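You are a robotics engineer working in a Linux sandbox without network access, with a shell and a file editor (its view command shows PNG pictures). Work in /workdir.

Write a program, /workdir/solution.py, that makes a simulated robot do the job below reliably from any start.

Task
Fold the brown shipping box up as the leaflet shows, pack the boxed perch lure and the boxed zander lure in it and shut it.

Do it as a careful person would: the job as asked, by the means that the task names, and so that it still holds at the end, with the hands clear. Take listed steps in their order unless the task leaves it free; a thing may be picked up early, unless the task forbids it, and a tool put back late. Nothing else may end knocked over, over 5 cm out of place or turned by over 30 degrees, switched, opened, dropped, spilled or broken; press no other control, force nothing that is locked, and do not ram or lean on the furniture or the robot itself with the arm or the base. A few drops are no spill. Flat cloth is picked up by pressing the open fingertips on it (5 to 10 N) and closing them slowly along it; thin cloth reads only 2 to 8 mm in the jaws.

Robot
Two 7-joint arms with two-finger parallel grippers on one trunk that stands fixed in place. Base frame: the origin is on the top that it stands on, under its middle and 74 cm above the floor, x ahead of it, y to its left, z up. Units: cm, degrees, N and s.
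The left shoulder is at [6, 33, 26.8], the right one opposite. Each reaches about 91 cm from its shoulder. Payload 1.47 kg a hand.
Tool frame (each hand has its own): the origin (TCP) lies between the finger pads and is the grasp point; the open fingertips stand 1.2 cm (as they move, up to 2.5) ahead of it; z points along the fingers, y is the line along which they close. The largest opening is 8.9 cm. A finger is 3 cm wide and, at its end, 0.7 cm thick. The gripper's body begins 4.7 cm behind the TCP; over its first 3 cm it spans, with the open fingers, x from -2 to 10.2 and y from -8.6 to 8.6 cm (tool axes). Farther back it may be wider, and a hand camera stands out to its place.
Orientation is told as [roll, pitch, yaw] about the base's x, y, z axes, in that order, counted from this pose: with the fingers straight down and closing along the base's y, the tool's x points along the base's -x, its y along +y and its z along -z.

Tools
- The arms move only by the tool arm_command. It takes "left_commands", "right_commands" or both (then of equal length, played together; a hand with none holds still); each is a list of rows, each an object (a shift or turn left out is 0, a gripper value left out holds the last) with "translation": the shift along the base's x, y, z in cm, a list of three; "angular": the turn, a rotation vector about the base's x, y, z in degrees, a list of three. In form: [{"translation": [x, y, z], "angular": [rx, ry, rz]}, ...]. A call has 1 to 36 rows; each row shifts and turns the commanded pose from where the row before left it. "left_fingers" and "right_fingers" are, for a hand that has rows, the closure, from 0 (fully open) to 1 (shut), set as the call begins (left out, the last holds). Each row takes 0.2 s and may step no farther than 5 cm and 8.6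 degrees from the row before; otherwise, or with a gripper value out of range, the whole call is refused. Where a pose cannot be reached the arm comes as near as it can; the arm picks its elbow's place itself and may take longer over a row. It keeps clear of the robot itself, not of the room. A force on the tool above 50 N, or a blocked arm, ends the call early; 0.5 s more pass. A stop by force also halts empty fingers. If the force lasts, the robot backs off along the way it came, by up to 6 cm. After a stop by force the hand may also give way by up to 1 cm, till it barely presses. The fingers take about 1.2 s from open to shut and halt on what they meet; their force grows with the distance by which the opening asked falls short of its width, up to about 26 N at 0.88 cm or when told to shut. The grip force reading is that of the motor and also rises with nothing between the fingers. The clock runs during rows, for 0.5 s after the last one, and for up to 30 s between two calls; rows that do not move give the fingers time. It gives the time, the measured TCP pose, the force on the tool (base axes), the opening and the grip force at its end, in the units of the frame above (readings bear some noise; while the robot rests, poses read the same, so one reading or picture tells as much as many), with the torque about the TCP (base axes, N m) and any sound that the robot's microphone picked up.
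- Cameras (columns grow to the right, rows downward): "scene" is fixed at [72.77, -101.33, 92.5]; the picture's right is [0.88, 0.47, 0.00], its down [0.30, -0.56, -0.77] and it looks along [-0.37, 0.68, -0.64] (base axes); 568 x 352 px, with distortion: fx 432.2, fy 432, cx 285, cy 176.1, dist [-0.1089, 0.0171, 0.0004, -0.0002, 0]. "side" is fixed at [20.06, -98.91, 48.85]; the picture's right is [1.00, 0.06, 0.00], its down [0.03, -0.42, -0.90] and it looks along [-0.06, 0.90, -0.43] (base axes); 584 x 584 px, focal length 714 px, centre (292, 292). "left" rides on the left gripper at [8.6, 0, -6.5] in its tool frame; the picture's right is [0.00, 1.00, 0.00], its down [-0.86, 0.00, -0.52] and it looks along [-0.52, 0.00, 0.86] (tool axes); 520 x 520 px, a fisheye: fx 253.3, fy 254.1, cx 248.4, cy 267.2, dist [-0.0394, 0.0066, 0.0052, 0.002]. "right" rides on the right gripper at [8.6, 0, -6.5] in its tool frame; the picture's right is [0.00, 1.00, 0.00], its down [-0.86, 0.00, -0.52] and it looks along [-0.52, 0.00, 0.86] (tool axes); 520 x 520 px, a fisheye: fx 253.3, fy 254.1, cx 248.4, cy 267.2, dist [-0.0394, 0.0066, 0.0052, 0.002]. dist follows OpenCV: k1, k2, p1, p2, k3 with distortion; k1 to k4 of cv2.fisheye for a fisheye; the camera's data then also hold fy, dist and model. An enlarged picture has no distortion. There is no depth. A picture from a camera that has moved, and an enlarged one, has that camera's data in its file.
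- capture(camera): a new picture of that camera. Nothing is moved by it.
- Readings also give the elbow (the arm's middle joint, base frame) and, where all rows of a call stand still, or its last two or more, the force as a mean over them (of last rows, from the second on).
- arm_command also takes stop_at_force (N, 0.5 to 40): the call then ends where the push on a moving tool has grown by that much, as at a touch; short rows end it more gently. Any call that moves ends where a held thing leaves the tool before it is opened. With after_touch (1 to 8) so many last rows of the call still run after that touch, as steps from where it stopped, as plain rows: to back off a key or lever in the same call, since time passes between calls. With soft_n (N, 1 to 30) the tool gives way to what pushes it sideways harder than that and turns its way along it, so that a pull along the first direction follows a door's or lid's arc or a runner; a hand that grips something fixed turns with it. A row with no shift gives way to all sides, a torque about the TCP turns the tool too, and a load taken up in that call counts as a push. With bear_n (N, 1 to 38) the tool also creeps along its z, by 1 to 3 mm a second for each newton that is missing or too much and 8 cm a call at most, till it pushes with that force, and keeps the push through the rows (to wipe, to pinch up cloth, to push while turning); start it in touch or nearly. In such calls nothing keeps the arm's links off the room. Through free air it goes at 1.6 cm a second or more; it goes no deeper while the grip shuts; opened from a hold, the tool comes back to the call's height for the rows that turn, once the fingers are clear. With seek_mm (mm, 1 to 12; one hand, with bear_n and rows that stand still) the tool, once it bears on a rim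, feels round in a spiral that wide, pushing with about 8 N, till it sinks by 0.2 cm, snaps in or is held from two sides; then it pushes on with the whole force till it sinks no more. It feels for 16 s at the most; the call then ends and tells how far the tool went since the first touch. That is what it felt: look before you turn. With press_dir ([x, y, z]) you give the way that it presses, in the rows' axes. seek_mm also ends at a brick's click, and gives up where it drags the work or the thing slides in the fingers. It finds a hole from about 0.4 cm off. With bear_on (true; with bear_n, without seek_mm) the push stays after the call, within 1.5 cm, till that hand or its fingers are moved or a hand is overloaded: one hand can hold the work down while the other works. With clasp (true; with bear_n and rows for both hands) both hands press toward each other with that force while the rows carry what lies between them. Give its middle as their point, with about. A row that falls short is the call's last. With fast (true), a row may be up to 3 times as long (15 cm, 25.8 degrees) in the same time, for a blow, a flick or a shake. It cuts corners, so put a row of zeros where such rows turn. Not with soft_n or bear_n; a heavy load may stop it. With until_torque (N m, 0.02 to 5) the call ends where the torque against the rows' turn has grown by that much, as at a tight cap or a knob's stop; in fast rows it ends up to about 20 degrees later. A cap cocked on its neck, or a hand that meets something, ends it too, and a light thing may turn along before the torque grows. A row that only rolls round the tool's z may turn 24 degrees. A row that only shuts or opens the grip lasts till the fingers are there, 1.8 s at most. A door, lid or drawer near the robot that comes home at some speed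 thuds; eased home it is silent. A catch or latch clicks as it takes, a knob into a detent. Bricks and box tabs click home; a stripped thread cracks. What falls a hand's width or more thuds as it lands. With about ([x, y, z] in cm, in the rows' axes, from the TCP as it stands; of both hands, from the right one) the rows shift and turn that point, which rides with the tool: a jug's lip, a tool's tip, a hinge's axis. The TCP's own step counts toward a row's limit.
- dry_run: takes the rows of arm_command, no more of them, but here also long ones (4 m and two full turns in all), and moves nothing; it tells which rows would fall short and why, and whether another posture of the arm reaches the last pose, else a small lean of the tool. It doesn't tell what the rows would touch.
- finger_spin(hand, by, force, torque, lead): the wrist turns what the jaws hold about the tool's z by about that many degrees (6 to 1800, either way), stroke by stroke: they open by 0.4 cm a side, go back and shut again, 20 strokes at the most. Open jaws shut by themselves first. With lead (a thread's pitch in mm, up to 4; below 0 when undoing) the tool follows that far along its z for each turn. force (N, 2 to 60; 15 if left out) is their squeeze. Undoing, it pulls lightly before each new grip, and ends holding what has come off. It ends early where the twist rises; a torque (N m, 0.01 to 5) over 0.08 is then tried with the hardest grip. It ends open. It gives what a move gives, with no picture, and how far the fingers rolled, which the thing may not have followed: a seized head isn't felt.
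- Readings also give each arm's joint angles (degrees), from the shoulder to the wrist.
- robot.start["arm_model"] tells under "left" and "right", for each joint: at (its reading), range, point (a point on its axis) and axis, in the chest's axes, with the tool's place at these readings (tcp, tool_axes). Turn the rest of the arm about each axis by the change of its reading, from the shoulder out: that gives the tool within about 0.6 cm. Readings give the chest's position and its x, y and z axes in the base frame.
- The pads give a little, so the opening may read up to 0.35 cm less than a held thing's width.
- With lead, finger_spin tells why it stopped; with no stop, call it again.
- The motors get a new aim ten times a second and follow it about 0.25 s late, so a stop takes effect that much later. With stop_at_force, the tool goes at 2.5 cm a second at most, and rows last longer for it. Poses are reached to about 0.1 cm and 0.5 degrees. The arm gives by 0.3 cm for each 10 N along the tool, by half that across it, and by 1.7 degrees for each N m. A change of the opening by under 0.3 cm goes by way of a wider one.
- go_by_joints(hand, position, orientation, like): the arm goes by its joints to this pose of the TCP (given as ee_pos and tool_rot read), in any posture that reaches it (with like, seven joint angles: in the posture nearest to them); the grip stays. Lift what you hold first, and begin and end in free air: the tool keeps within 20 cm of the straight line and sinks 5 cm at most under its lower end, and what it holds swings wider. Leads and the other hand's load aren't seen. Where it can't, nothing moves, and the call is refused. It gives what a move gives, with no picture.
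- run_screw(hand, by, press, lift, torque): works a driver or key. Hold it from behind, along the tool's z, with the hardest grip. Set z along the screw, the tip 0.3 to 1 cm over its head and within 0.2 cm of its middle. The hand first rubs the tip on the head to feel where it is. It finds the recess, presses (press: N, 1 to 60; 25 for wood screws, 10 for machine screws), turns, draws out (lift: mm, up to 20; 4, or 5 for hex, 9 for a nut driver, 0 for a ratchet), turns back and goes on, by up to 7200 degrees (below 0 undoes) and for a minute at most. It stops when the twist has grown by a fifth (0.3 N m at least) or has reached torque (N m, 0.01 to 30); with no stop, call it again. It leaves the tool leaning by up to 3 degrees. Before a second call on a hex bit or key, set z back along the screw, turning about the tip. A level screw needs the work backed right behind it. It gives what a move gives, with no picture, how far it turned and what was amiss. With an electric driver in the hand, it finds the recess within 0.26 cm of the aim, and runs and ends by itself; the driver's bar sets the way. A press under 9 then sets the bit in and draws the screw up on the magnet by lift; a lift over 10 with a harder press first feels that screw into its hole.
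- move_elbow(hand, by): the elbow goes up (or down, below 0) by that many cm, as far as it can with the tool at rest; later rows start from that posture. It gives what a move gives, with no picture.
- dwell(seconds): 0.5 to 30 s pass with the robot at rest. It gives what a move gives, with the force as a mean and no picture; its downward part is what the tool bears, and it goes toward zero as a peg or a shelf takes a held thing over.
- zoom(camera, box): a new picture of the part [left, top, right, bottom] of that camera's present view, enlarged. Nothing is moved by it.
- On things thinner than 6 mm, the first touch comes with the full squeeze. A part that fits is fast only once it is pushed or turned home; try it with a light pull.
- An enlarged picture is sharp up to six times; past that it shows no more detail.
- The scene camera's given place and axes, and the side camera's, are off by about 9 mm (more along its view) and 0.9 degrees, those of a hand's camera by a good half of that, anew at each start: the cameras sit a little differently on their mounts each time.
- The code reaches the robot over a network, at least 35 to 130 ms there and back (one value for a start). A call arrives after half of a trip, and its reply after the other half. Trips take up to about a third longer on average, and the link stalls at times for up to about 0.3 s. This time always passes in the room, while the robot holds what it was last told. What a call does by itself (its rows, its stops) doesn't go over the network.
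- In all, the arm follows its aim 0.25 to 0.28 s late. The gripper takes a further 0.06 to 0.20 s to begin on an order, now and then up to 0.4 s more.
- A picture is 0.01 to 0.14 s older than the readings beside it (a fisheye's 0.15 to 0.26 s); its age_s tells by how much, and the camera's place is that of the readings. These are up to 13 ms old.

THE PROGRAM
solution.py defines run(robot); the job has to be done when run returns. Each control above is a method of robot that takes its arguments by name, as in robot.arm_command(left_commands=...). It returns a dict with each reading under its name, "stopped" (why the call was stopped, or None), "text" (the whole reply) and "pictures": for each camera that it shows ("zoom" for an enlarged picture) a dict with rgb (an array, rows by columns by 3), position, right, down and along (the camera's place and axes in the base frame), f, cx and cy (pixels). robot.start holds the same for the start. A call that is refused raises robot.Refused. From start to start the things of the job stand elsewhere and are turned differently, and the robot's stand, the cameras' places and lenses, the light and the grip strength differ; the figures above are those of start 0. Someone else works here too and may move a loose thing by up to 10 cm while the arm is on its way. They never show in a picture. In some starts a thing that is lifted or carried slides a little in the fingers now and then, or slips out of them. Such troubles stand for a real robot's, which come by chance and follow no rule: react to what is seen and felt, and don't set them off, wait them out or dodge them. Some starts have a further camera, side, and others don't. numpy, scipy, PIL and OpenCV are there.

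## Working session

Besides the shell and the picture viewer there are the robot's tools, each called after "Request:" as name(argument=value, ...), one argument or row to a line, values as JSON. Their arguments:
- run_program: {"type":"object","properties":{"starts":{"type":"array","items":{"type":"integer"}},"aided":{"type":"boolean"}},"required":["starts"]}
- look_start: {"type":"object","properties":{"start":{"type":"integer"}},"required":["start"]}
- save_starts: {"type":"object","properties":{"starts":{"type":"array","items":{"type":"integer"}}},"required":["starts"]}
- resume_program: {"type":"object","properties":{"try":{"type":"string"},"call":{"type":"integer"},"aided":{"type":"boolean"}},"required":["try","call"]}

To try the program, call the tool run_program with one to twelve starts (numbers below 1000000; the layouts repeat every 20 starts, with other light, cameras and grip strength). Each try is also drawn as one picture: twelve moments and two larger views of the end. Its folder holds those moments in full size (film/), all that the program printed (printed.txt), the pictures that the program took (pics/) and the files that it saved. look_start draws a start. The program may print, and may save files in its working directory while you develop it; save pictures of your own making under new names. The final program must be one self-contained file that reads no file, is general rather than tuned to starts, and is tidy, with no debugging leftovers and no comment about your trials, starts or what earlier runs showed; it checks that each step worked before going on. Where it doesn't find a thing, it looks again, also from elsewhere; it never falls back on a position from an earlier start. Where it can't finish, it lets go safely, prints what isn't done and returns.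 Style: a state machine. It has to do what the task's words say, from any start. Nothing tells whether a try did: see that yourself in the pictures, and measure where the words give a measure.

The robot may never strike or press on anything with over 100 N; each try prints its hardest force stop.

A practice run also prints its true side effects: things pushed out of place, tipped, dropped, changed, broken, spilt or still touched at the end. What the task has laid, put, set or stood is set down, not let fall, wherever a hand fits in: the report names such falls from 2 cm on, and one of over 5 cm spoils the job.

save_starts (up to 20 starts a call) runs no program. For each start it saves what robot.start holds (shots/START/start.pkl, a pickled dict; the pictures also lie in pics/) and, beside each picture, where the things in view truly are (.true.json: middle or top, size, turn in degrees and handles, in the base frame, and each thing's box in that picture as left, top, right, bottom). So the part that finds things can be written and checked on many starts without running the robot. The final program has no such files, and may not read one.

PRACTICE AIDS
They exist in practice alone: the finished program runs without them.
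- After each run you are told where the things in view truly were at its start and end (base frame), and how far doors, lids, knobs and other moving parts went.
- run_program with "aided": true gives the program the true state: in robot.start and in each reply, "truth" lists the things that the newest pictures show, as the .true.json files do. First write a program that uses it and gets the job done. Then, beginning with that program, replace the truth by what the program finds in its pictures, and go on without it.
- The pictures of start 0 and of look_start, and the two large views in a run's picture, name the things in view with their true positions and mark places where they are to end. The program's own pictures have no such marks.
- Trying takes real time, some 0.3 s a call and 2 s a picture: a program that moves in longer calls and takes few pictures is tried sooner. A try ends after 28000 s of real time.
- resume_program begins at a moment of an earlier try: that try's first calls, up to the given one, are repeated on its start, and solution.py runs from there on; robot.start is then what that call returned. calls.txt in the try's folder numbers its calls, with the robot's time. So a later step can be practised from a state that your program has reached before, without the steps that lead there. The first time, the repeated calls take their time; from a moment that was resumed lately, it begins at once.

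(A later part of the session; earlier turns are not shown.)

```bash
cd /workdir; cat dev/s1.py dev/v5.py
```

```text
def run(robot):
    hands=Hands(robot); room=Room(hands)
    def go(h,pose):
        other=arm_balls(OTHER[h],hands.joints(OTHER[h]))
        def cl(q):
            b=arm_balls(h,q); return np.min([joint_room(q),own_room(b),room.clearance(b),mutual_room(b,other,False),(b[...,2]-RADIUS).min(-1)-12,np.maximum(48-b[...,0]-RADIUS,b[...,2]-RADIUS-27).min(-1)],0)
        Q=postures(h,pose); Q=Q[cl(Q)>0]; q0=hands.joints(h)
        for q in sorted(Q,key=lambda q:length(q-q0)):
            r=route(h,q0,q,cl)
            if r is not None:
                if hasattr(robot,'dry'): print(h,len(r),q,cl(q))
                travel(hands,h,r,pose); return True
        print('no way',h,len(Q)); return False
    for pt,d,lean in(((33,19,29),(1,0,0),0),((30,15,29),(-.9,-.44,0),-28)):
        todo=list(SIDE)
        for k in range(2): todo=[h for h in todo if not go(h,finger(vec(*pt)*(1,SIDE[h],1),unit(vec(*d)*(1,SIDE[h],1)),lean))]
        for h in SIDE: hands.call('capture',camera=h)
    print(hands.reading['clock'],[l for l in hands.reading['text'].split('\n') if 'hardest' in l])
from offline import *
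ims=[]
for n in map(int,sys.argv[1:]):
    hands,room,eyes,P=survey_setup(n); T=survey.truth(n); tb=true_box(T)
    t0=time.time()
    box=eyes.search(Thing('box',BLANK),P)
    box=eyes.fit(box,P,learn=True,reaches=(.7,.4,.4,.3))
    board=eyes.search(Thing('box',BOARD),P,~box.footprint(1))
    t=T['order board']; e=board.place-vec(*t['centre'][:2],t['yaw']); e[2]=wrap(2*e[2])/2
    d=box.place-tb; d[2]=wrap(d[2])
    print(n,np.round(d,2),np.round(eyes.quality(box,P),2),np.round(e,2),np.round(eyes.quality(board,P),2),f'{time.time()-t0:.1f}s')
    things=box.footprint(3)|board.footprint(3)
    table=map_table(eyes,P,things); ev=eyes.evidence('box',P,0); other=board.footprint()
    tall=map_leaflet(P,ndimage.binary_erosion(table,disc(2))&~things)
    pickle.dump(dict(table=table,tall=tall,low=other,box=box.place,board=board.place),open(f'/workdir/tmp/room{n}.pkl','wb'))
    im=np.stack([(ev+1)*60+30]*3,-1); im[table,1]+=70; im[other,0]+=100; im[tall,2]+=120
    if 'shipping box leaflet' in T:
        t=T['shipping box leaflet']; q=apply(placed(vec(*t['centre'][:2],t['yaw'])),vec(*[(x,y,0) for x,y in band(21,-9.65,9.65)]))[:,:2]-MAP_CORNER
        im=np.clip(im,0,255).astype('u1'); cv2.polylines(im,[np.round(q[:,::-1]).astype(np.int32)],True,(255,255,255))
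    im=cv2.resize(np.clip(im,0,255).astype('u1')[::-1,::-1],None,fx=2,fy=2,interpolation=cv2.INTER_NEAREST); cv2.putText(im,str(n),(5,20),0,.7,(255,255,255),2); ims.append(im)
while len(ims)%4: ims.append(ims[0]*0)
cv2.imwrite('/workdir/tmp/a.png',np.vstack([np.hstack(ims[i:i+4]) for i in range(0,len(ims),4)]))
```

```bash
cd /workdir; cat dev/offline.py dev/survey.py dev/fake.py; cat dev/f6.py dev/e24.py
```

```text
import sys,json,glob,pickle,time,importlib,numpy as np,cv2
sys.path.insert(0,'/workdir/dev')
import survey
src='\n\n'.join(open(f).read() for f in sorted(glob.glob('/workdir/dev/src/*.py')))
open('/workdir/tmp/S.py','w').write(src); sys.path.insert(0,'/workdir/tmp')
import S
from S import *
from fake import Fake
def survey_setup(n):
    """pictures of the survey run with a stand-in for the readings"""
    R=Fake(n,S); hands=Hands(R); room=Room(hands); eyes=Eyes(hands,room)
    P=[(k,p) for k,p in survey.pics(n) if not k.startswith('000')]
    out=[]
    for i,(pt,d,lean) in enumerate((((33,19,29),(1,0,0),0),((30,15,29),(-.9,-.44,0),-28))):
        r=dict(R.start)
        for h in SIDE:
            pose=finger(vec(*pt)*(1,SIDE[h],1),unit(vec(*d)*(1,SIDE[h],1)),lean)
            r[h+'_ee_pos']=position(pose); r[h+'_tool_rot']=Rotation.from_matrix((pose@FINGERS_DOWN)[:3,:3]).as_euler('xyz',degrees=True); r[h+'_joint angles']=joints_for(h,pose,35,1)
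        hands.reading=r
        for k,p in P[2*i:2*i+2]: out.append(Picture(p,k[4:],hands,eyes))
    eyes.learn_table_colour(out)
    return hands,room,eyes,out
def draw(picture,things,s=1):
    im=np.clip(np.asarray(picture.shot['rgb'])[:,:,::-1]*1.4,0,255).astype('u1'); im[picture.clear==0]//=2; im[picture.clear==0,0]+=60
    im=cv2.resize(im,None,fx=s,fy=s,interpolation=cv2.INTER_CUBIC)
    for t in things:
        e=Edges(t,picture,0.35); a=e.agreement()
        for p,k,o in zip(e.pixels+e.rim[:,None]*e.normals,a,e.outward):
            cv2.circle(im,tuple(np.round((p+.5)*s-.5).astype(int).tolist()),1,((0,255,0) if o else (255,255,0)) if k>0 else (0,0,255),-1)
    return im
def true_box(T):
    b=T['brown shipping box']; c=vec(*b['centre'][:2]); yaw=b['yaw']; num=den=0
    for name,(u,v) in {'left side':(-12.45,0),'right side':(12.45,0),'inner wall':(0,-16.45),'lid':(0,18.9),'lid flap':(0,27.7)}.items():
        t=T.get('brown shipping box '+name)
        if t and t['centre'][2]<0.3:
            d=vec(*t['centre'][:2])-c; w=u*u+v*v; num+=w*wrap(math.degrees(math.atan2(d[1],d[0])-math.atan2(v,u))-yaw); den+=w
    return vec(*c,yaw+(num/den if den else 0))
import sys; sys.path.insert(0,'/workdir/dev')
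from vis0 import *
from lay import truth
def folder(n): return f'/workdir/runs/04{3 if n<10 else 4}_start{n}/pics'
def pics(n): return [(f.split('/')[-1][:-4],load(f)) for f in sorted(glob.glob(folder(n)+'/*.png'))]
if __name__=='__main__':
    rows=[]
    for n in map(int,sys.argv[1:]):
        P=[p for k,p in pics(n) if not k.startswith('000')]
        rows.append(np.hstack([cv2.resize(p['rgb'][:,:,::-1],(400,400),interpolation=cv2.INTER_AREA) for p in P]))
    cv2.imwrite('/workdir/tmp/a.png',np.vstack(rows))
import pickle,numpy as np
class Fake:
    dry=1
    class Refused(Exception): pass
    def __init__(s,n,S):
        s.start=pickle.load(open(f'/workdir/shots/{n}/start.pkl','rb')); s.r=dict(s.start); s.n=0
    def go_by_joints(s,hand,position,orientation,like):
        s.r=dict(s.r); s.r.update({hand+'_ee_pos':position,hand+'_tool_rot':orientation,hand+'_joint angles':like,'stopped':None}); s.n+=1; return s.r
    def capture(s,camera): return s.r
def back6(w,h):
    b=w.b; O=w.V; H=w.P(0,6.65,0); L=18.55
    R=frame_zx(-Z,O); tip=A(0,0,2.42)-1.55*R.T@O
    def at(r,z,lean=0):
        Q=rot(np.cross(Z,O),lean)@R
        return H+O*r+Z*z-Q@tip,Q
    cur=lambda:((b.cmd[h][0]+R@tip-H)@O,(b.cmd[h][0]+R@tip)[2])
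    def st(t): w.log(t,h,tip); b.look(); b.state()
    b.goto(h,*at(L+1.5,10)); b.move({h:[at(L+0.8,0.6)]},fingers={h:1},hold=2)
    b.move({h:[at(L+0.8,-0.3)]},step=0.1,stop_at_force=2); w.log('down',h,tip)
    b.move({h:[at(L-0.4,cur()[1])]},step=0.1,stop_at_force=2); w.log('edge',h,tip)
    r,z0=cur(); arc=lambda a:at(r*cs(a)[0],z0+r*cs(a)[1])
    b.move({h:[arc(0)]*3+[arc(a) for a in np.r_[1:16:1.]]},bear_n=4,press_dir=list(-O)); st('a15')
    p=b.cmd[h][0]-arc(15)[0]
    b.move({h:[(arc(a)[0]+p,R) for a in np.r_[16:33:1.]]},bear_n=3,press_dir=list(-O)); st('a32')
    r,z=cur(); r=math.hypot(r,z); print('r',r)
    def on(a,lean,d): return at(r*cs(a)[0]-d*cs(lean)[1],r*cs(a)[1]-d*cs(lean)[0],lean)
    b.move({h:[on(35,8,0.2),on(38,16,0.6),on(42,24,1.0),on(47,30,1.5),on(55,35,2)]},turn=3,step=1,hold=2); st('a55')
    b.move({h:[on(a,90-a+min(a-55,15),2) for a in np.r_[60:96:5.]]},step=1,hold=2); st('a95')
    b.note(b.r.dwell(seconds=4)); st('dw')
    b.move({h:[on(a,min(105-a,50),2) for a in np.r_[85:44:-10.]]+[at(22,14,30),at(22,24,0)]},step=2,hold=2); st('rel')
def shut6(w,h,g,s=5,lean=10):
    b=w.b; O=w.V
    Rg=rot(w.U,lean)@frame_zx(-Z,-w.V); tg=A(-1.55,0,2.42); pg=w.P(0,-5.7,6.4+1.1*math.tan(math.radians(lean)))-Rg@tg
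    b.goto(g,pg+8*Z,Rg); b.move({g:[(pg+0.6*Z,Rg)]},fingers={g:1},hold=4)
    b.move({g:[b.cmd[g]]},hold=8,bear_n=22,bear_on=True,press_dir=[0,0,-1]); w.log('hold',g,tg)
    R=frame_zx(-Z,O); tip=A(-1.55,0,2.42)
    def st(t): w.log(t,h,tip); b.look(); b.state()
    def at(bw,lid,lean,s=s,gap=0.15):
        t=bw+lid; Q=rot(np.cross(Z,O),lean)@R
        return w.P(0,6.65+6.1*cs(bw)[0]+s*cs(t)[0]+gap*cs(t)[1],0.15+6.1*cs(bw)[1]+s*cs(t)[1]-gap*cs(t)[0])-Q@tip,Q
    p,Q=at(28,0,42,14); b.goto(h,p+10*Z+3*O,Q); b.move({h:[at(28,0,42,14),at(30,0,42,10.5)]},step=2,hold=1,fingers={h:1}); st('behind')
    b.move({h:[at(45,0,42,10.5),at(55,0,42,9.5),at(65,0,42,7),at(75,1,38,5),at(83,2,33),at(90,3,28)]},step=0.8,hold=2); st('bw90')
    for lo,hi in((3,23),(23,33),(33,43),(43,53),(53,60),(60,68),(68,78)):
        q=b.move({h:[at(90,a,28-a*0.2) for a in np.linspace(lo,hi,5)[1:]]},step=0.3,hold=2,stop_at_force=15); st(f'l{hi}')
        if q['stopped'] or np.linalg.norm(b.force(h))>14: return
    b.sync(g); b.move({g:[(b.cmd[g][0]+w.D(0,-1,1),Rg),(b.cmd[g][0]+w.D(0,-2,8),Rg)]},step=1); st('away')
    for a in(85,90,93):
        q=b.move({h:[at(90,a,12)]},step=0.2,hold=4,stop_at_force=15); st(f'l{a}'); print('heard',q.get('heard'))
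    b.note(b.r.dwell(seconds=4)); b.by(h,8*Z,step=1); st('free'); b.note(b.r.dwell(seconds=5)); st('end')
def back7(w,h,sg,lean=42,top=88):
    b=w.b; H=w.P(0,6.65,0.15); p=w.P(sg*8.97,18.9,3.9); R=rot(w.U,-lean)@frame_zx(-Z,-w.V)
    at=lambda a,d=0:(H+rot(w.U,a)@(p-d*R[:,2]-H),rot(w.U,a)@R)
    def st(t): w.log(t,h); b.look(); b.state()
    b.goto(h,*at(0,11)); b.move({h:[at(0,6)]},fingers={h:1-2.6/8.9},hold=3); b.move({h:[at(0)]},step=1.5)
    b.move({h:[at(0)]},fingers={h:1},hold=3); st('pinch')
    for lo,hi in((0,25),(25,55),(55,top)):
        b.move({h:[at(a) for a in np.linspace(lo,hi,8)[1:]]},hold=2); st(f'a{hi}')
    b.note(b.r.dwell(seconds=4))
    b.move({h:[at(a) for a in np.linspace(top,52,8)[1:]]}); b.move({h:[at(52)]},fingers={h:1-2.6/8.9},hold=3); st('open')
    b.move({h:[at(52,12)]}); st('rel')
def shut7(w,h,g,s=5,lean=35,ug=5,u1=2,u2=-4,rest=70):
    b=w.b; O=w.V
    Rg=rot(w.U,lean)@frame_zx(-Z,-w.V); tg=A(-0.55,0,2.42); pg=w.P(ug,-6.8,6.4)-Rg@tg
    b.goto(g,pg+8*Z,Rg); b.move({g:[(pg+0.6*Z,Rg)]},fingers={g:1},hold=4)
    b.move({g:[b.cmd[g]]},hold=8,bear_n=20,bear_on=True,press_dir=[0,0,-1]); w.log('hold',g,tg)
    R=frame_zx(-Z,O); tip=A(-1.55,0,2.42); rear=A(1.55,0,2.42)
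    def st(t,tp=tip): w.log(t,h,tp); b.look(); b.state()
    def at(bw,lid,lean,s=s,u=u1,gap=0.15):
        t=bw+lid; Q=rot(np.cross(Z,O),lean)@R
        return w.P(u,6.65+6.1*cs(bw)[0]+s*cs(t)[0]+gap*cs(t)[1],0.15+6.1*cs(bw)[1]+s*cs(t)[1]-gap*cs(t)[0])-Q@tip,Q
    def fl(lid,f,t,gap=0.15):
        a=90+lid; c=a+f
        return w.P(u2,6.65+12.25*cs(a)[0]+t*cs(c)[0]+gap*cs(c)[1],6.25+12.25*cs(a)[1]+t*cs(c)[1]-gap*cs(c)[0])-R@rear,R
    p,Q=at(28,0,42,14); b.goto(h,p+10*Z+3*O,Q); b.move({h:[at(28,0,42,14),at(30,0,42,10.5)]},step=2,hold=1,fingers={h:1})
    b.move({h:[at(45,0,42,10.5),at(55,0,42,9.5),at(65,0,42,7),at(75,1,38,5),at(83,2,33),at(90,3,28)]},step=0.8,hold=2); st('bw90')
    b.move({h:[at(90,a,28-a*0.25) for a in np.linspace(3,50,12)[1:]]},step=0.3,hold=8); st('l50')
    b.move({h:[at(90,50,8,8.5,(u1+u2)/2),at(90,50,0,12.25,u2)]},step=0.8,hold=2); st('apex')
    b.move({h:[fl(50,rest,0),fl(51,rest+3,3.3)]},step=0.6,hold=2); st('roof',rear)
    for seq in(((51,85),(52,95)),((52,105),(53,113)),((58,113),(64,112)),((69,108),(72,104))):
        q=b.move({h:[fl(a,f,3.3) for a,f in seq]},step=0.3,hold=2); st(f'f{seq[-1]}',rear)
        if np.linalg.norm(b.force(h))>14: return
    b.move({h:[(b.cmd[h][0]+w.D(0,-1,0.3),R),(b.cmd[h][0]+w.D(0,-1,7),R)]},step=1); st('off')
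    b.move({h:[(w.P(u2,-3,12)-R@tip,R)]},step=1.5); b.move({h:[(w.P(u2,-3,6.2)-R@tip,R)]},step=0.4,stop_at_force=6); st('press')
    b.note(b.r.dwell(seconds=4)); b.by(h,8*Z,step=0.5); st('free'); b.sync(g); b.by(g,w.D(0,-2,6)); b.note(b.r.dwell(seconds=20)); st('end')
def shut8(w,h,g,u=0,rest=77,s=3.8):
    b=w.b; O=w.V; R=frame_zx(-Z,O); tip=A(-1.55,0,2.42); og=3.0; tg=A(-1.55,0,tip_ahead(og))
    def st(t): w.log(t,h,tip); w.log(t,g,tg); b.look(); b.state()
    def G(v,z,lean):
        Q=rot(w.U,lean)@frame_zx(-Z,-w.V); return w.P(u,v,z)-Q@tg,Q
    def at(bw,lid,lean,s=s,gap=0.15):
        t=bw+lid; Q=rot(np.cross(Z,O),lean)@R
        return w.P(u,6.65+6.1*cs(bw)[0]+s*cs(t)[0]+gap*cs(t)[1],0.15+6.1*cs(bw)[1]+s*cs(t)[1]-gap*cs(t)[0])-Q@tip,Q
    def fl(lid,f,t,lean=5,gap=0.15):
        a=90+lid; c=a+f
        return G(6.65+12.25*cs(a)[0]+t*cs(c)[0]+gap*cs(c)[1],6.25+12.25*cs(a)[1]+t*cs(c)[1]-gap*cs(c)[0],lean)
    b.goto(g,*G(-8.5,12,25)); b.move({g:[G(-7.5,4.8,25),G(-6.85,4.8,25)]},fingers={g:1-og/8.9},step=1)
    p,Q=at(28,0,42,14); b.goto(h,p+10*Z+3*O,Q); b.move({h:[at(28,0,42,14),at(30,0,42,10.5)]},step=2,hold=1,fingers={h:1})
    b.move({h:[at(45,0,42,10.5),at(55,0,42,9.5),at(65,0,42,7),at(75,1,38,4.5),at(83,2,33),at(90,3,28)]},step=0.8,hold=2); st('bw90')
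    ln=lambda a:max(0,28-a*0.4)
    b.move({h:[at(90,a,ln(a)) for a in np.linspace(3,24,8)[1:]]},step=0.3,hold=2); st('l24')
    b.move({h:[at(90,a,ln(a)) for a in np.linspace(24,60,10)[1:]]},step=0.3,hold=8); st('l60')
    b.move({g:[G(-10,5.5,22),G(-10,11,12),fl(60,rest-15,4.2,gap=1.2),fl(60,rest,4.2)]},step=1.5,turn=5,hold=2); st('on')
    for seq in(((60,88,4.1),(60,98,3.9),(60,110,3.7)),((63,110,3.5),(66,109,3.3)),((70,106,3.0),(73,103,2.7))):
        b.move({h:[at(90,a,ln(a)) for a,f,t in seq],g:[fl(*x) for x in seq]},step=0.3,hold=2); st(f'{seq[-1]}')
        if max(np.linalg.norm(b.force(k)) for k in(h,g))>18: return
    b.move({h:[at(90,77,0)]},step=0.2); st('l77')
    Rg=b.cmd[g][1]; b.move({g:[(b.cmd[g][0]+w.D(0,-1.5,0.3),Rg),(b.cmd[g][0]+w.D(0,-3,7),Rg)]},step=1); st('away')
    b.move({h:[at(90,77,0,8)]},step=0.6); st('s8')
    b.move({h:[at(90,92,0,8)]},step=0.3,stop_at_force=6); st('press')
    b.note(b.r.dwell(seconds=4)); b.by(h,8*Z,step=0.5); st('free'); b.note(b.r.dwell(seconds=25)); st('end')
def run(robot):
    b=Bot(robot); w=Work(b); h,g='left','right'
    tip=A(-1.55,0,2.42); tg=A(-1.55,0,tip_ahead(3))
    def st(t): w.log(t,h,tip); w.log(t,g,tg); b.look(); b.state()
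    Rg=rot(w.U,8)@frame_zx(-Z,-w.V)
    G=lambda v,z:(w.P(0,v,z)-Rg@tg,Rg)
    b.move({g:[G(-6.6,7.6),G(-6.6,12.5),G(-4.4,12.5)]},step=1); st('over')
    b.move({g:[G(-4.4,9)]},step=0.4,hold=2); st('down9')
    b.by(h,w.D(0,2,6),step=1)
    for z in(8,7,6.5,6.2):
        q=b.move({g:[G(-4.4,z)]},step=0.3,hold=2); st(f'z{z}'); print(q.get('heard'))
    b.note(b.r.dwell(seconds=5)); b.by(g,1*Z,step=0.2); st('up1'); b.by(g,9*Z,step=0.5); st('free'); b.note(b.r.dwell(seconds=25)); st('end')
```

```bash
cd /workdir; cat dev/lib.py | head -220; echo ------; cat dev/f2.py
```

```text
import numpy as np, cv2, math, time
from scipy.spatial.transform import Rotation as Rot
np.set_printoptions(precision=2, suppress=True, linewidth=160)
R0=np.diag([-1.,1.,-1.])
def A(*v): return np.array(v,float)
def unit(v): v=np.asarray(v,float); return v/np.linalg.norm(v)
def rot(axis,deg): return Rot.from_rotvec(unit(axis)*math.radians(deg)).as_matrix()
def from_rpy(r): return Rot.from_euler('xyz',r,degrees=True).as_matrix()@R0
def to_rpy(R): return Rot.from_matrix(R@R0).as_euler('xyz',degrees=True)
def rotvec(R): return np.degrees(Rot.from_matrix(R).as_rotvec())
def frame_zx(z,x):
    z=unit(z); x=np.asarray(x,float); x=unit(x-z*(x@z)); return np.column_stack([x,np.cross(z,x),z])
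X,Y,Z=np.eye(3)
MODEL={'left': {'at': [70.09, 63.26, -118.8, 103.32, 55.51, 108.36, 133.96], 'range': [[-175.0, 175.0], [-116.0, 118.0], [-175.0, 175.0], [-3.0, 181.0], [-175.0, 175.0], [-95.0, 178.0], [-175.0, 175.0]], 'point': [[6.0, 33.0, 0.0], [6.0, 33.0, 0.0], [14.91, 8.4, 13.19], [18.85, 11.03, 15.45], [45.08, 28.97, 30.4], [45.08, 28.97, 30.4], [50.36, 34.43, 20.7]], 'axis': [[0.0, 0.0, -1.0], [0.9402, 0.3405, 0.0], [-0.3041, 0.8397, -0.4499], [-0.5873, 0.2066, 0.7826], [-0.6598, -0.6822, -0.315], [-0.7189, 0.6951, 0.0005], [0.0004, -0.0003, 1.0]], 'slides': [False, False, False, False, False, False, False], 'tcp': [50.35, 34.44, 5.72], 'tool_axes': [[-1.0, 0.0013, 0.0004], [0.0013, 1.0, 0.0003], [-0.0004, 0.0003, -1.0]]}, 'right': {'at': [44.16, -14.93, -6.41, 121.33, -1.73, 73.5, -141.53], 'range': [[-175.0, 175.0], [-116.0, 118.0], [-175.0, 175.0], [-3.0, 181.0], [-175.0, 175.0], [-95.0, 178.0], [-175.0, 175.0]], 'point': [[6.0, -33.0, 0.0], [6.0, -33.0, 0.0], [0.59, -38.26, 28.31], [4.61, -35.17, 29.66], [32.2, -13.56, 27.37], [32.2, -13.56, 27.37], [38.15, -8.83, 17.67]], 'axis': [[0.0, 0.0, 1.0], [-0.6966, 0.7174, 0.0], [-0.1848, -0.1794, 0.9663], [-0.6149, 0.7881, 0.0287], [0.7509, 0.5963, -0.2838], [-0.6219, 0.7831, -0.0001], [0.0002, 0.0, -1.0]], 'slides': [False, False, False, False, False, False, False], 'tcp': [38.15, -8.83, 2.69], 'tool_axes': [[-1.0, 0.0003, -0.0002], [0.0003, 1.0, 0.0], [0.0002, 0.0, -1.0]]}}
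def skew(a): return np.array([[0,-a[2],a[1]],[a[2],0,-a[0]],[-a[1],a[0],0]])
class Chain:
    def __init__(s,m,chest):
        s.at=A(*m['at']); s.lo,s.hi=np.array(m['range']).T
        s.pt=np.array(m['point'])+chest; s.ax=np.array([unit(a) for a in m['axis']])
        s.tcp=A(*m['tcp'])+chest; s.R=Rot.from_matrix(np.array(m['tool_axes']).T).as_matrix()
        s.K=[skew(a) for a in s.ax]; s.K2=[k@k for k in s.K]
    def fk(s,q):
        q=np.atleast_2d(q); n=len(q); d=np.radians(q-s.at); R=np.tile(np.eye(3),(n,1,1)); t=np.zeros((n,3))
        pts=np.zeros((n,7,3)); axs=np.zeros((n,7,3))
        for j in range(7):
            pts[:,j]=R@s.pt[j]+t; axs[:,j]=R@s.ax[j]
            R=R@(np.eye(3)+np.sin(d[:,j])[:,None,None]*s.K[j]+(1-np.cos(d[:,j]))[:,None,None]*s.K2[j])
            t=pts[:,j]-R@s.pt[j]
        return R@s.tcp+t,R@s.R,pts,axs
    def ik(s,p,R,q,it=40):
        q=np.array(np.atleast_2d(q),float)
        for i in range(it):
            P,Q,pts,axs=s.fk(q)
            e=np.c_[p-P,20*Rot.from_matrix(R@Q.transpose(0,2,1)).as_rotvec()]
            J=np.concatenate([np.cross(axs,P[:,None]-pts),20*axs],2).transpose(0,2,1)
            Ji=J.transpose(0,2,1)@np.linalg.inv(J@J.transpose(0,2,1)+1.0*np.eye(6))
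            dq=(Ji@e[...,None])[...,0]
            if i<it-6:
                g=np.zeros_like(q); g[:,2]=-0.3*np.radians(q[:,2]); g[:,4]=-0.1*np.radians(q[:,4])
                g+=0.01*(np.maximum(s.lo+15-q,0)-np.maximum(q-s.hi+15,0))
                dq+=g-(Ji@(J@g[...,None]))[...,0]
            dq=np.degrees(dq); dq*=np.minimum(1,25/(np.abs(dq).max(1,keepdims=True)+1e-9))
            q=np.clip(q+dq,s.lo+1,s.hi-1)
        return q,np.linalg.norm(e,axis=1)
    def best(s,p,R):
        sg=s.ax[0][2]; d=p-s.pt[0]; a=sg*math.degrees(math.atan2(d[1],d[0]))
        q,e=s.ik(p,R,[[a,-10,0,115,0,75,k] for k in(-130,-45,45,130)])
        c=e*100+np.abs(q[:,2])*.1+np.abs(q[:,4])*.1+np.abs(q[:,6])*.05
        i=np.argmin(c); return q[i],e[i]
class Bot:
    def __init__(s,robot):
        s.r=robot; s.last=robot.start; s.cmd={}; s.truth={}; s.n=0
        s.note(robot.start)
        for h in('left','right'): s.sync(h)
        m=robot.start.get('arm_model') or MODEL
        s.kin={h:Chain(m[h],A(0,0,26.8)) for h in m}
    def note(s,r):
        if 'left_ee_pos' in r: s.last=r
        s.n+=1
        for l in r['text'].split('\n'):
            if l and not l.startswith(('left_','right_','chest','clock','taken','stops so far')) and not l.startswith('stopped in') and 'allow a turn' not in l and 'out of reach' not in l: print('  TEXT',s.n-1,l)
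        t=r.get('truth')
        if t:
            if isinstance(t,dict): t=t.get('things',t)
            for x in t: s.truth[x['name'].replace('brown shipping box ','')]=x
        return r
    def pose(s,h): return A(*s.last[h+'_ee_pos']),from_rpy(s.last[h+'_tool_rot'])
    def force(s,h): return A(*s.last[h+'_force'])
    def sync(s,h): s.cmd[h]=s.pose(h)
    def goto(s,h,p,R,like=None):
        if like is None:
            like,e=s.kin[h].best(p,R)
            if e>0.3: print('  IK poor',h,e,like)
        kw={} if like is None else {'like':[float(x) for x in like]}
        r=s.note(s.r.go_by_joints(hand=h,position=[float(x) for x in p],orientation=[float(x) for x in to_rpy(R)],**kw))
        s.cmd[h]=(A(*p),R)
        if r['stopped']: print('goto stopped',r['stopped']); s.sync(h)
        return r
    def move(s,paths,step=3.,turn=8.,fingers=None,hold=0,**opt):
        hs=list(paths); n=max(len(paths[h]) for h in hs)
        P={h:[s.cmd[h]]+list(paths[h]) for h in hs}
        for h in hs: P[h]+= [P[h][-1]]*(n+1-len(P[h]))
        rows={h:[] for h in hs}
        for i in range(n):
            d={h:(P[h][i+1][0]-P[h][i][0],rotvec(P[h][i+1][1]@P[h][i][1].T)) for h in hs}
            k=max(1,*[math.ceil(max(np.linalg.norm(t)/step,np.linalg.norm(a)/turn)-1e-6) for t,a in d.values()])
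            for h in hs: rows[h]+=[{'translation':(d[h][0]/k).tolist(),'angular':(d[h][1]/k).tolist()}]*k
        for h in hs: rows[h]+=[{'translation':[0,0,0]}]*hold
        N=len(rows[hs[0]])
        for i in range(0,N,36):
            kw={h+'_commands':rows[h][i:i+36] for h in hs}
            if fingers and i==0: kw.update({h+'_fingers':float(v) for h,v in fingers.items()})
            r=s.note(s.r.arm_command(**kw,**opt))
            short=[l for l in r['text'].split('\n') if 'out of reach' in l]
            if short: print('  SHORT',short)
            if r['stopped'] or short:
                for h in hs: s.sync(h)
                return r
        for h in hs: s.cmd[h]=P[h][-1]
        if 'bear_n' in opt or 'soft_n' in opt:
            for h in hs: s.sync(h)
        return r
    def to(s,h,p,R=None,**kw): return s.move({h:[(A(*p),s.cmd[h][1] if R is None else R)]},**kw)
    def by(s,h,d,**kw): return s.to(h,s.cmd[h][0]+A(*d),**kw)
    def grip(s,h,v,hold=0): return s.move({h:[s.cmd[h]]},fingers={h:v},hold=hold)
    def show(s,tag,hs=('left','right')):
        l=s.last; o=f"[{s.n-1} {l['clock']:.0f}s] {tag}:"
        for h in hs: o+=f" {h[0]} p{A(*l[h+'_ee_pos'])} e{s.pose(h)[0]-s.cmd[h][0]} F{A(*l[h+'_force'])} o{l[h+'_opening']}"
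        if l['stopped']: o+=' STOP '+str(l['stopped']).split(': ')[-1][:40]
        for k in l:
            if 'sound' in k or 'hear' in k: o+=f' {k}={l[k]}'
        print(o)
    def look(s,cam='scene'): return s.note(s.r.capture(camera=cam))['pictures'][cam]
    def state(s,tag=''):
        b=s.truth.get('brown shipping box')
        ab=lambda n:''.join(w[0] for w in n.split()) if n not in('lid',) else n
        print('   ',tag,'box',b['centre'],b['yaw'],b['tilt'],' '.join(f"{ab(n)}={t['now']:.0f}" for n,t in sorted(s.truth.items()) if abs(t.get('now',0))>0.6))
    def box(s):
        b=s.truth['brown shipping box']; return A(b['centre'][0],b['centre'][1],0),rot(Z,b['yaw'])

    def fix(s,h,p,R=None,**kw):
        """go and correct the error that is left"""
        r=s.to(h,p,R,**kw); e=A(*p)-s.pose(h)[0]
        return r
def tip_ahead(o):
    a=math.acos((o/2-0.9)/5.5)-math.atan2(4.2039,3.5465)
    return 3.5465*math.sin(a)+4.2039*math.cos(a)-2.99
def cs(a): return math.cos(math.radians(a)),math.sin(math.radians(a))
OTHER={'left':'right','right':'left'}
class Work:
    def __init__(s,b): s.b=b; s.upd()
    def upd(s,tag=''):
        b=s.b; b.look(); b.state(tag); s.c,s.R=b.box(); s.U,s.V=s.R[:,0],s.R[:,1]
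    def P(s,u,v,z): return s.c+s.R@A(u,v,z)
    def D(s,u,v,z): return s.R@A(u,v,z)
    def log(s,tag,h,tip=A(0,0,0)):
        b=s.b; p,R=b.pose(h); print(f'  [{b.n-1}]',tag,h[0],s.R.T@(p+R@tip-s.c),'F',s.R.T@b.force(h),'o',b.last[h+'_opening'],'| other F',s.R.T@b.force(OTHER[h]),'STOP' if b.last['stopped'] else '')
    def hold(s,h,u,v,R,n=18,top=13):
        b=s.b; tip=A(0,0,2.42); p=s.P(u,v,0.3)-R@tip
        b.goto(h,p+top*Z,R); b.move({h:[(p+0.6*Z,R)]},fingers={h:1})
        b.move({h:[b.cmd[h]]},hold=8,bear_n=n,bear_on=True,press_dir=[0,0,-1]); s.log('hold',h,tip)
    def rise(s,h,z=14):
        b=s.b; b.sync(h); p,R=b.cmd[h]; b.to(h,A(p[0],p[1],z))
------
def lift(w,h,hinge,out,L,top,dwell=4,push=12,snap=lambda t:None):
    """edge lift of a flat panel; hinge point (u,v), out direction (u,v), panel length L"""
    b=w.b; O=w.D(*out,0); H=w.P(*hinge,0)
    R=frame_zx(-Z,O); tip=A(0,0,2.42)-1.55*R.T@O
    at=lambda r,z:(H+O*r+Z*z-R@tip,R)
    cur=lambda:((b.cmd[h][0]+R@tip-H)@O,(b.cmd[h][0]+R@tip)[2])
    def st(t): w.log(t,h,tip); b.look(); b.state(); snap(t)
    b.goto(h,*at(L+1.5,10)); b.move({h:[at(L+0.8,0.6)]},fingers={h:1},hold=2)
    b.move({h:[at(L+0.8,-0.3)]},step=0.1,stop_at_force=2); w.log('down',h,tip)
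    b.move({h:[at(L-0.2,cur()[1]-0.03)]},step=0.2,hold=2); w.log('edge',h,tip)
    for i in range(4):
        f=b.force(h)@O
        if f>push: break
        b.by(h,-O*np.clip((push+2-f)/25,0.1,0.4),step=0.2,hold=2); w.log('edge',h,tip)
    r=cur()[0]; arc=lambda a,r:at(r*cs(a)[0],0.05+r*cs(a)[1])
    b.move({h:[arc(a,r) for a in np.arange(2,21,2)]+[arc(a,r+0.2*(a-20)/25) for a in np.arange(22.5,46,2.5)]},hold=6); st('a45')
    e=r+0.3
    b.move({h:[at(e-0.7,4.6),at(e+0.6,3.5),at(e+0.6,0.5),at(e*cs(15)[0]-0.2,0.5)]},step=0.8,hold=1); st('rel')
    b.move({h:[at((e-0.2)*cs(a)[0],0.5+(e-0.2)*(cs(a)[1]-cs(15)[1])) for a in np.arange(18,52,3)]}); st('a51')
    arc=lambda a,r=4.3:at(r*cs(a)[0]+0.15*cs(a)[1],0.15+r*cs(a)[1]-0.15*cs(a)[0])
    b.move({h:[at(2.8,3.9),at(1.5,4.2)]+[arc(a) for a in np.linspace(90,top,8)]},step=0.7)
    b.note(b.r.dwell(seconds=dwell)); st('top')
    b.move({h:[arc(a) for a in np.linspace(top,80,6)]+[at(2.5,5),at(2.5,10)]},step=1.5)
    return at
def front(b,w,snap=lambda t:None,top=160):
    h='left'; g='right'
    hold2(w,g,-0.5,3.5,rot(w.U,-12)@frame_zx(-Z,w.V))
    at=lift(w,h,(0,-13.1),(0,-1),6.3,top,push=8,snap=snap)
    def st(t): w.log(t,h); b.look(); b.state(); snap(t)
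    ap=lambda d,z:at(d-6.45,z)
    b.move({h:[ap(8.5,8),ap(7.4,1),ap(7.4,0.15),ap(6.3,0.15)]},step=0.8,hold=1); st('apex')
    b.move({h:[ap(6.3*cs(a)[0],0.15+6.0*cs(a)[1]) for a in np.arange(3,40,3)]}); st('a39')
    b.move({h:[ap(3.5,4.3),ap(1.5,4.3),ap(0.1,4.3)]},step=0.6); b.note(b.r.dwell(seconds=3)); st('a90')
    b.move({h:[ap(5.5,4),ap(5.5,12)]},step=2); st('back')
def roll(b,w,snap=lambda t:None,lean=35,o=5):
    h='left'
    def st(t): w.log(t,h); b.look(); b.state(); snap(t)
    def at(v,z,a,o=o):
        R=rot(w.U,a)@frame_zx(-Z,w.U); tip=A(0,0,tip_ahead(o))+R.T@rot(w.U,a)@(-w.V)*o/2
        return w.P(5,v-6.65,z)-R@tip,R
    b.goto(h,*at(-7,10,lean)); b.move({h:[at(-5,5.5,lean)]},fingers={h:1-o/8.9},hold=3); 
    b.move({h:[at(-4.2,4.4,lean)]},step=1); st('on')
    b.move({h:[at(-2,4.8,lean-4),at(-0.15,4.8,lean-10)]},step=0.6); st('up')
    b.move({h:[at(-0.15,4.5,10)]},step=0.6,turn=3); st('rot')
    b.move({h:[at(-0.15,3.0,0)]},step=0.6,turn=3); st('down')
    for oo in(3.5,2.0,0.6):
        b.move({h:[at(-0.15,2.6,0,max(oo,1.0))]},fingers={h:1-oo/8.9},step=0.4,hold=3); st('pinch')
    b.move({h:[at(-0.15,2.6,0,1)]},fingers={h:1-3/8.9},hold=3); b.by(h,8*Z); st('free')
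def ear(w,h,su,sv,top=154,dwell=4,snap=lambda t:None,lean=22,z=0.7):
    b=w.b; R=rot(w.U,-sv*lean)@frame_zx(-Z,su*w.U); tip=A(0,0,2.42)+R.T@rot(w.U,-sv*lean)@(-sv*w.V)*0.68
    at=lambda u,v,z=z:(w.P(su*u,sv*v,z+1.36*cs(lean)[1])-R@tip,R)
    def st(t): w.log(t,h); b.look(); b.state(); snap(t)
    end=lambda a,r=4.3:at(9.4-r*cs(a)[1]+0.15*cs(a)[0]-1.55,6.3+r*cs(a)[0]+0.15*cs(a)[1])
    b.move({h:[at(16.5,9.5,8.5)]},step=3); b.move({h:[at(16.5,9.5)]},step=2.5)
    b.move({h:[at(12,10.2),at(10,10.4),at(8.2,9.9),at(6.8,8.6),end(90)]},step=1.0); st('e1')
    b.move({h:[end(a) for a in np.linspace(100,top,6)]},step=1.0)
    b.note(b.r.dwell(seconds=dwell)); st('ear')
    b.move({h:[end(a) for a in np.linspace(top,80,6)]+[at(4.5,8.5,8.5)]},step=1.4); st('rel')
def stage1(b,w,snap=lambda t:None):
    hand={1:'left',-1:'right'}
    def holder(sg):
        out=sg*w.U; hold2(w,hand[-sg],-sg*5,0,rot(np.cross(Z,out),-10)@frame_zx(-Z,-out))
    holder(1); lift(w,'left',(9.4,0),(1,0),6.1,158); w.rise('right',12); w.upd('side')
    holder(-1); lift(w,'right',(-9.4,0),(-1,0),6.1,158); w.upd('side')
    
    ear(w,'right',-1,1,snap=snap); ear(w,'right',-1,-1,snap=snap); b.to('right',w.P(-14,0,14)); w.rise('left',12); b.to('left',w.P(14,0,14)); w.upd('ears')
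    holder(1); b.grip('left',1); ear(w,'left',1,1); ear(w,'left',1,-1); b.to('left',w.P(12,-16,14)); w.rise('right',14); w.upd('ears')
```

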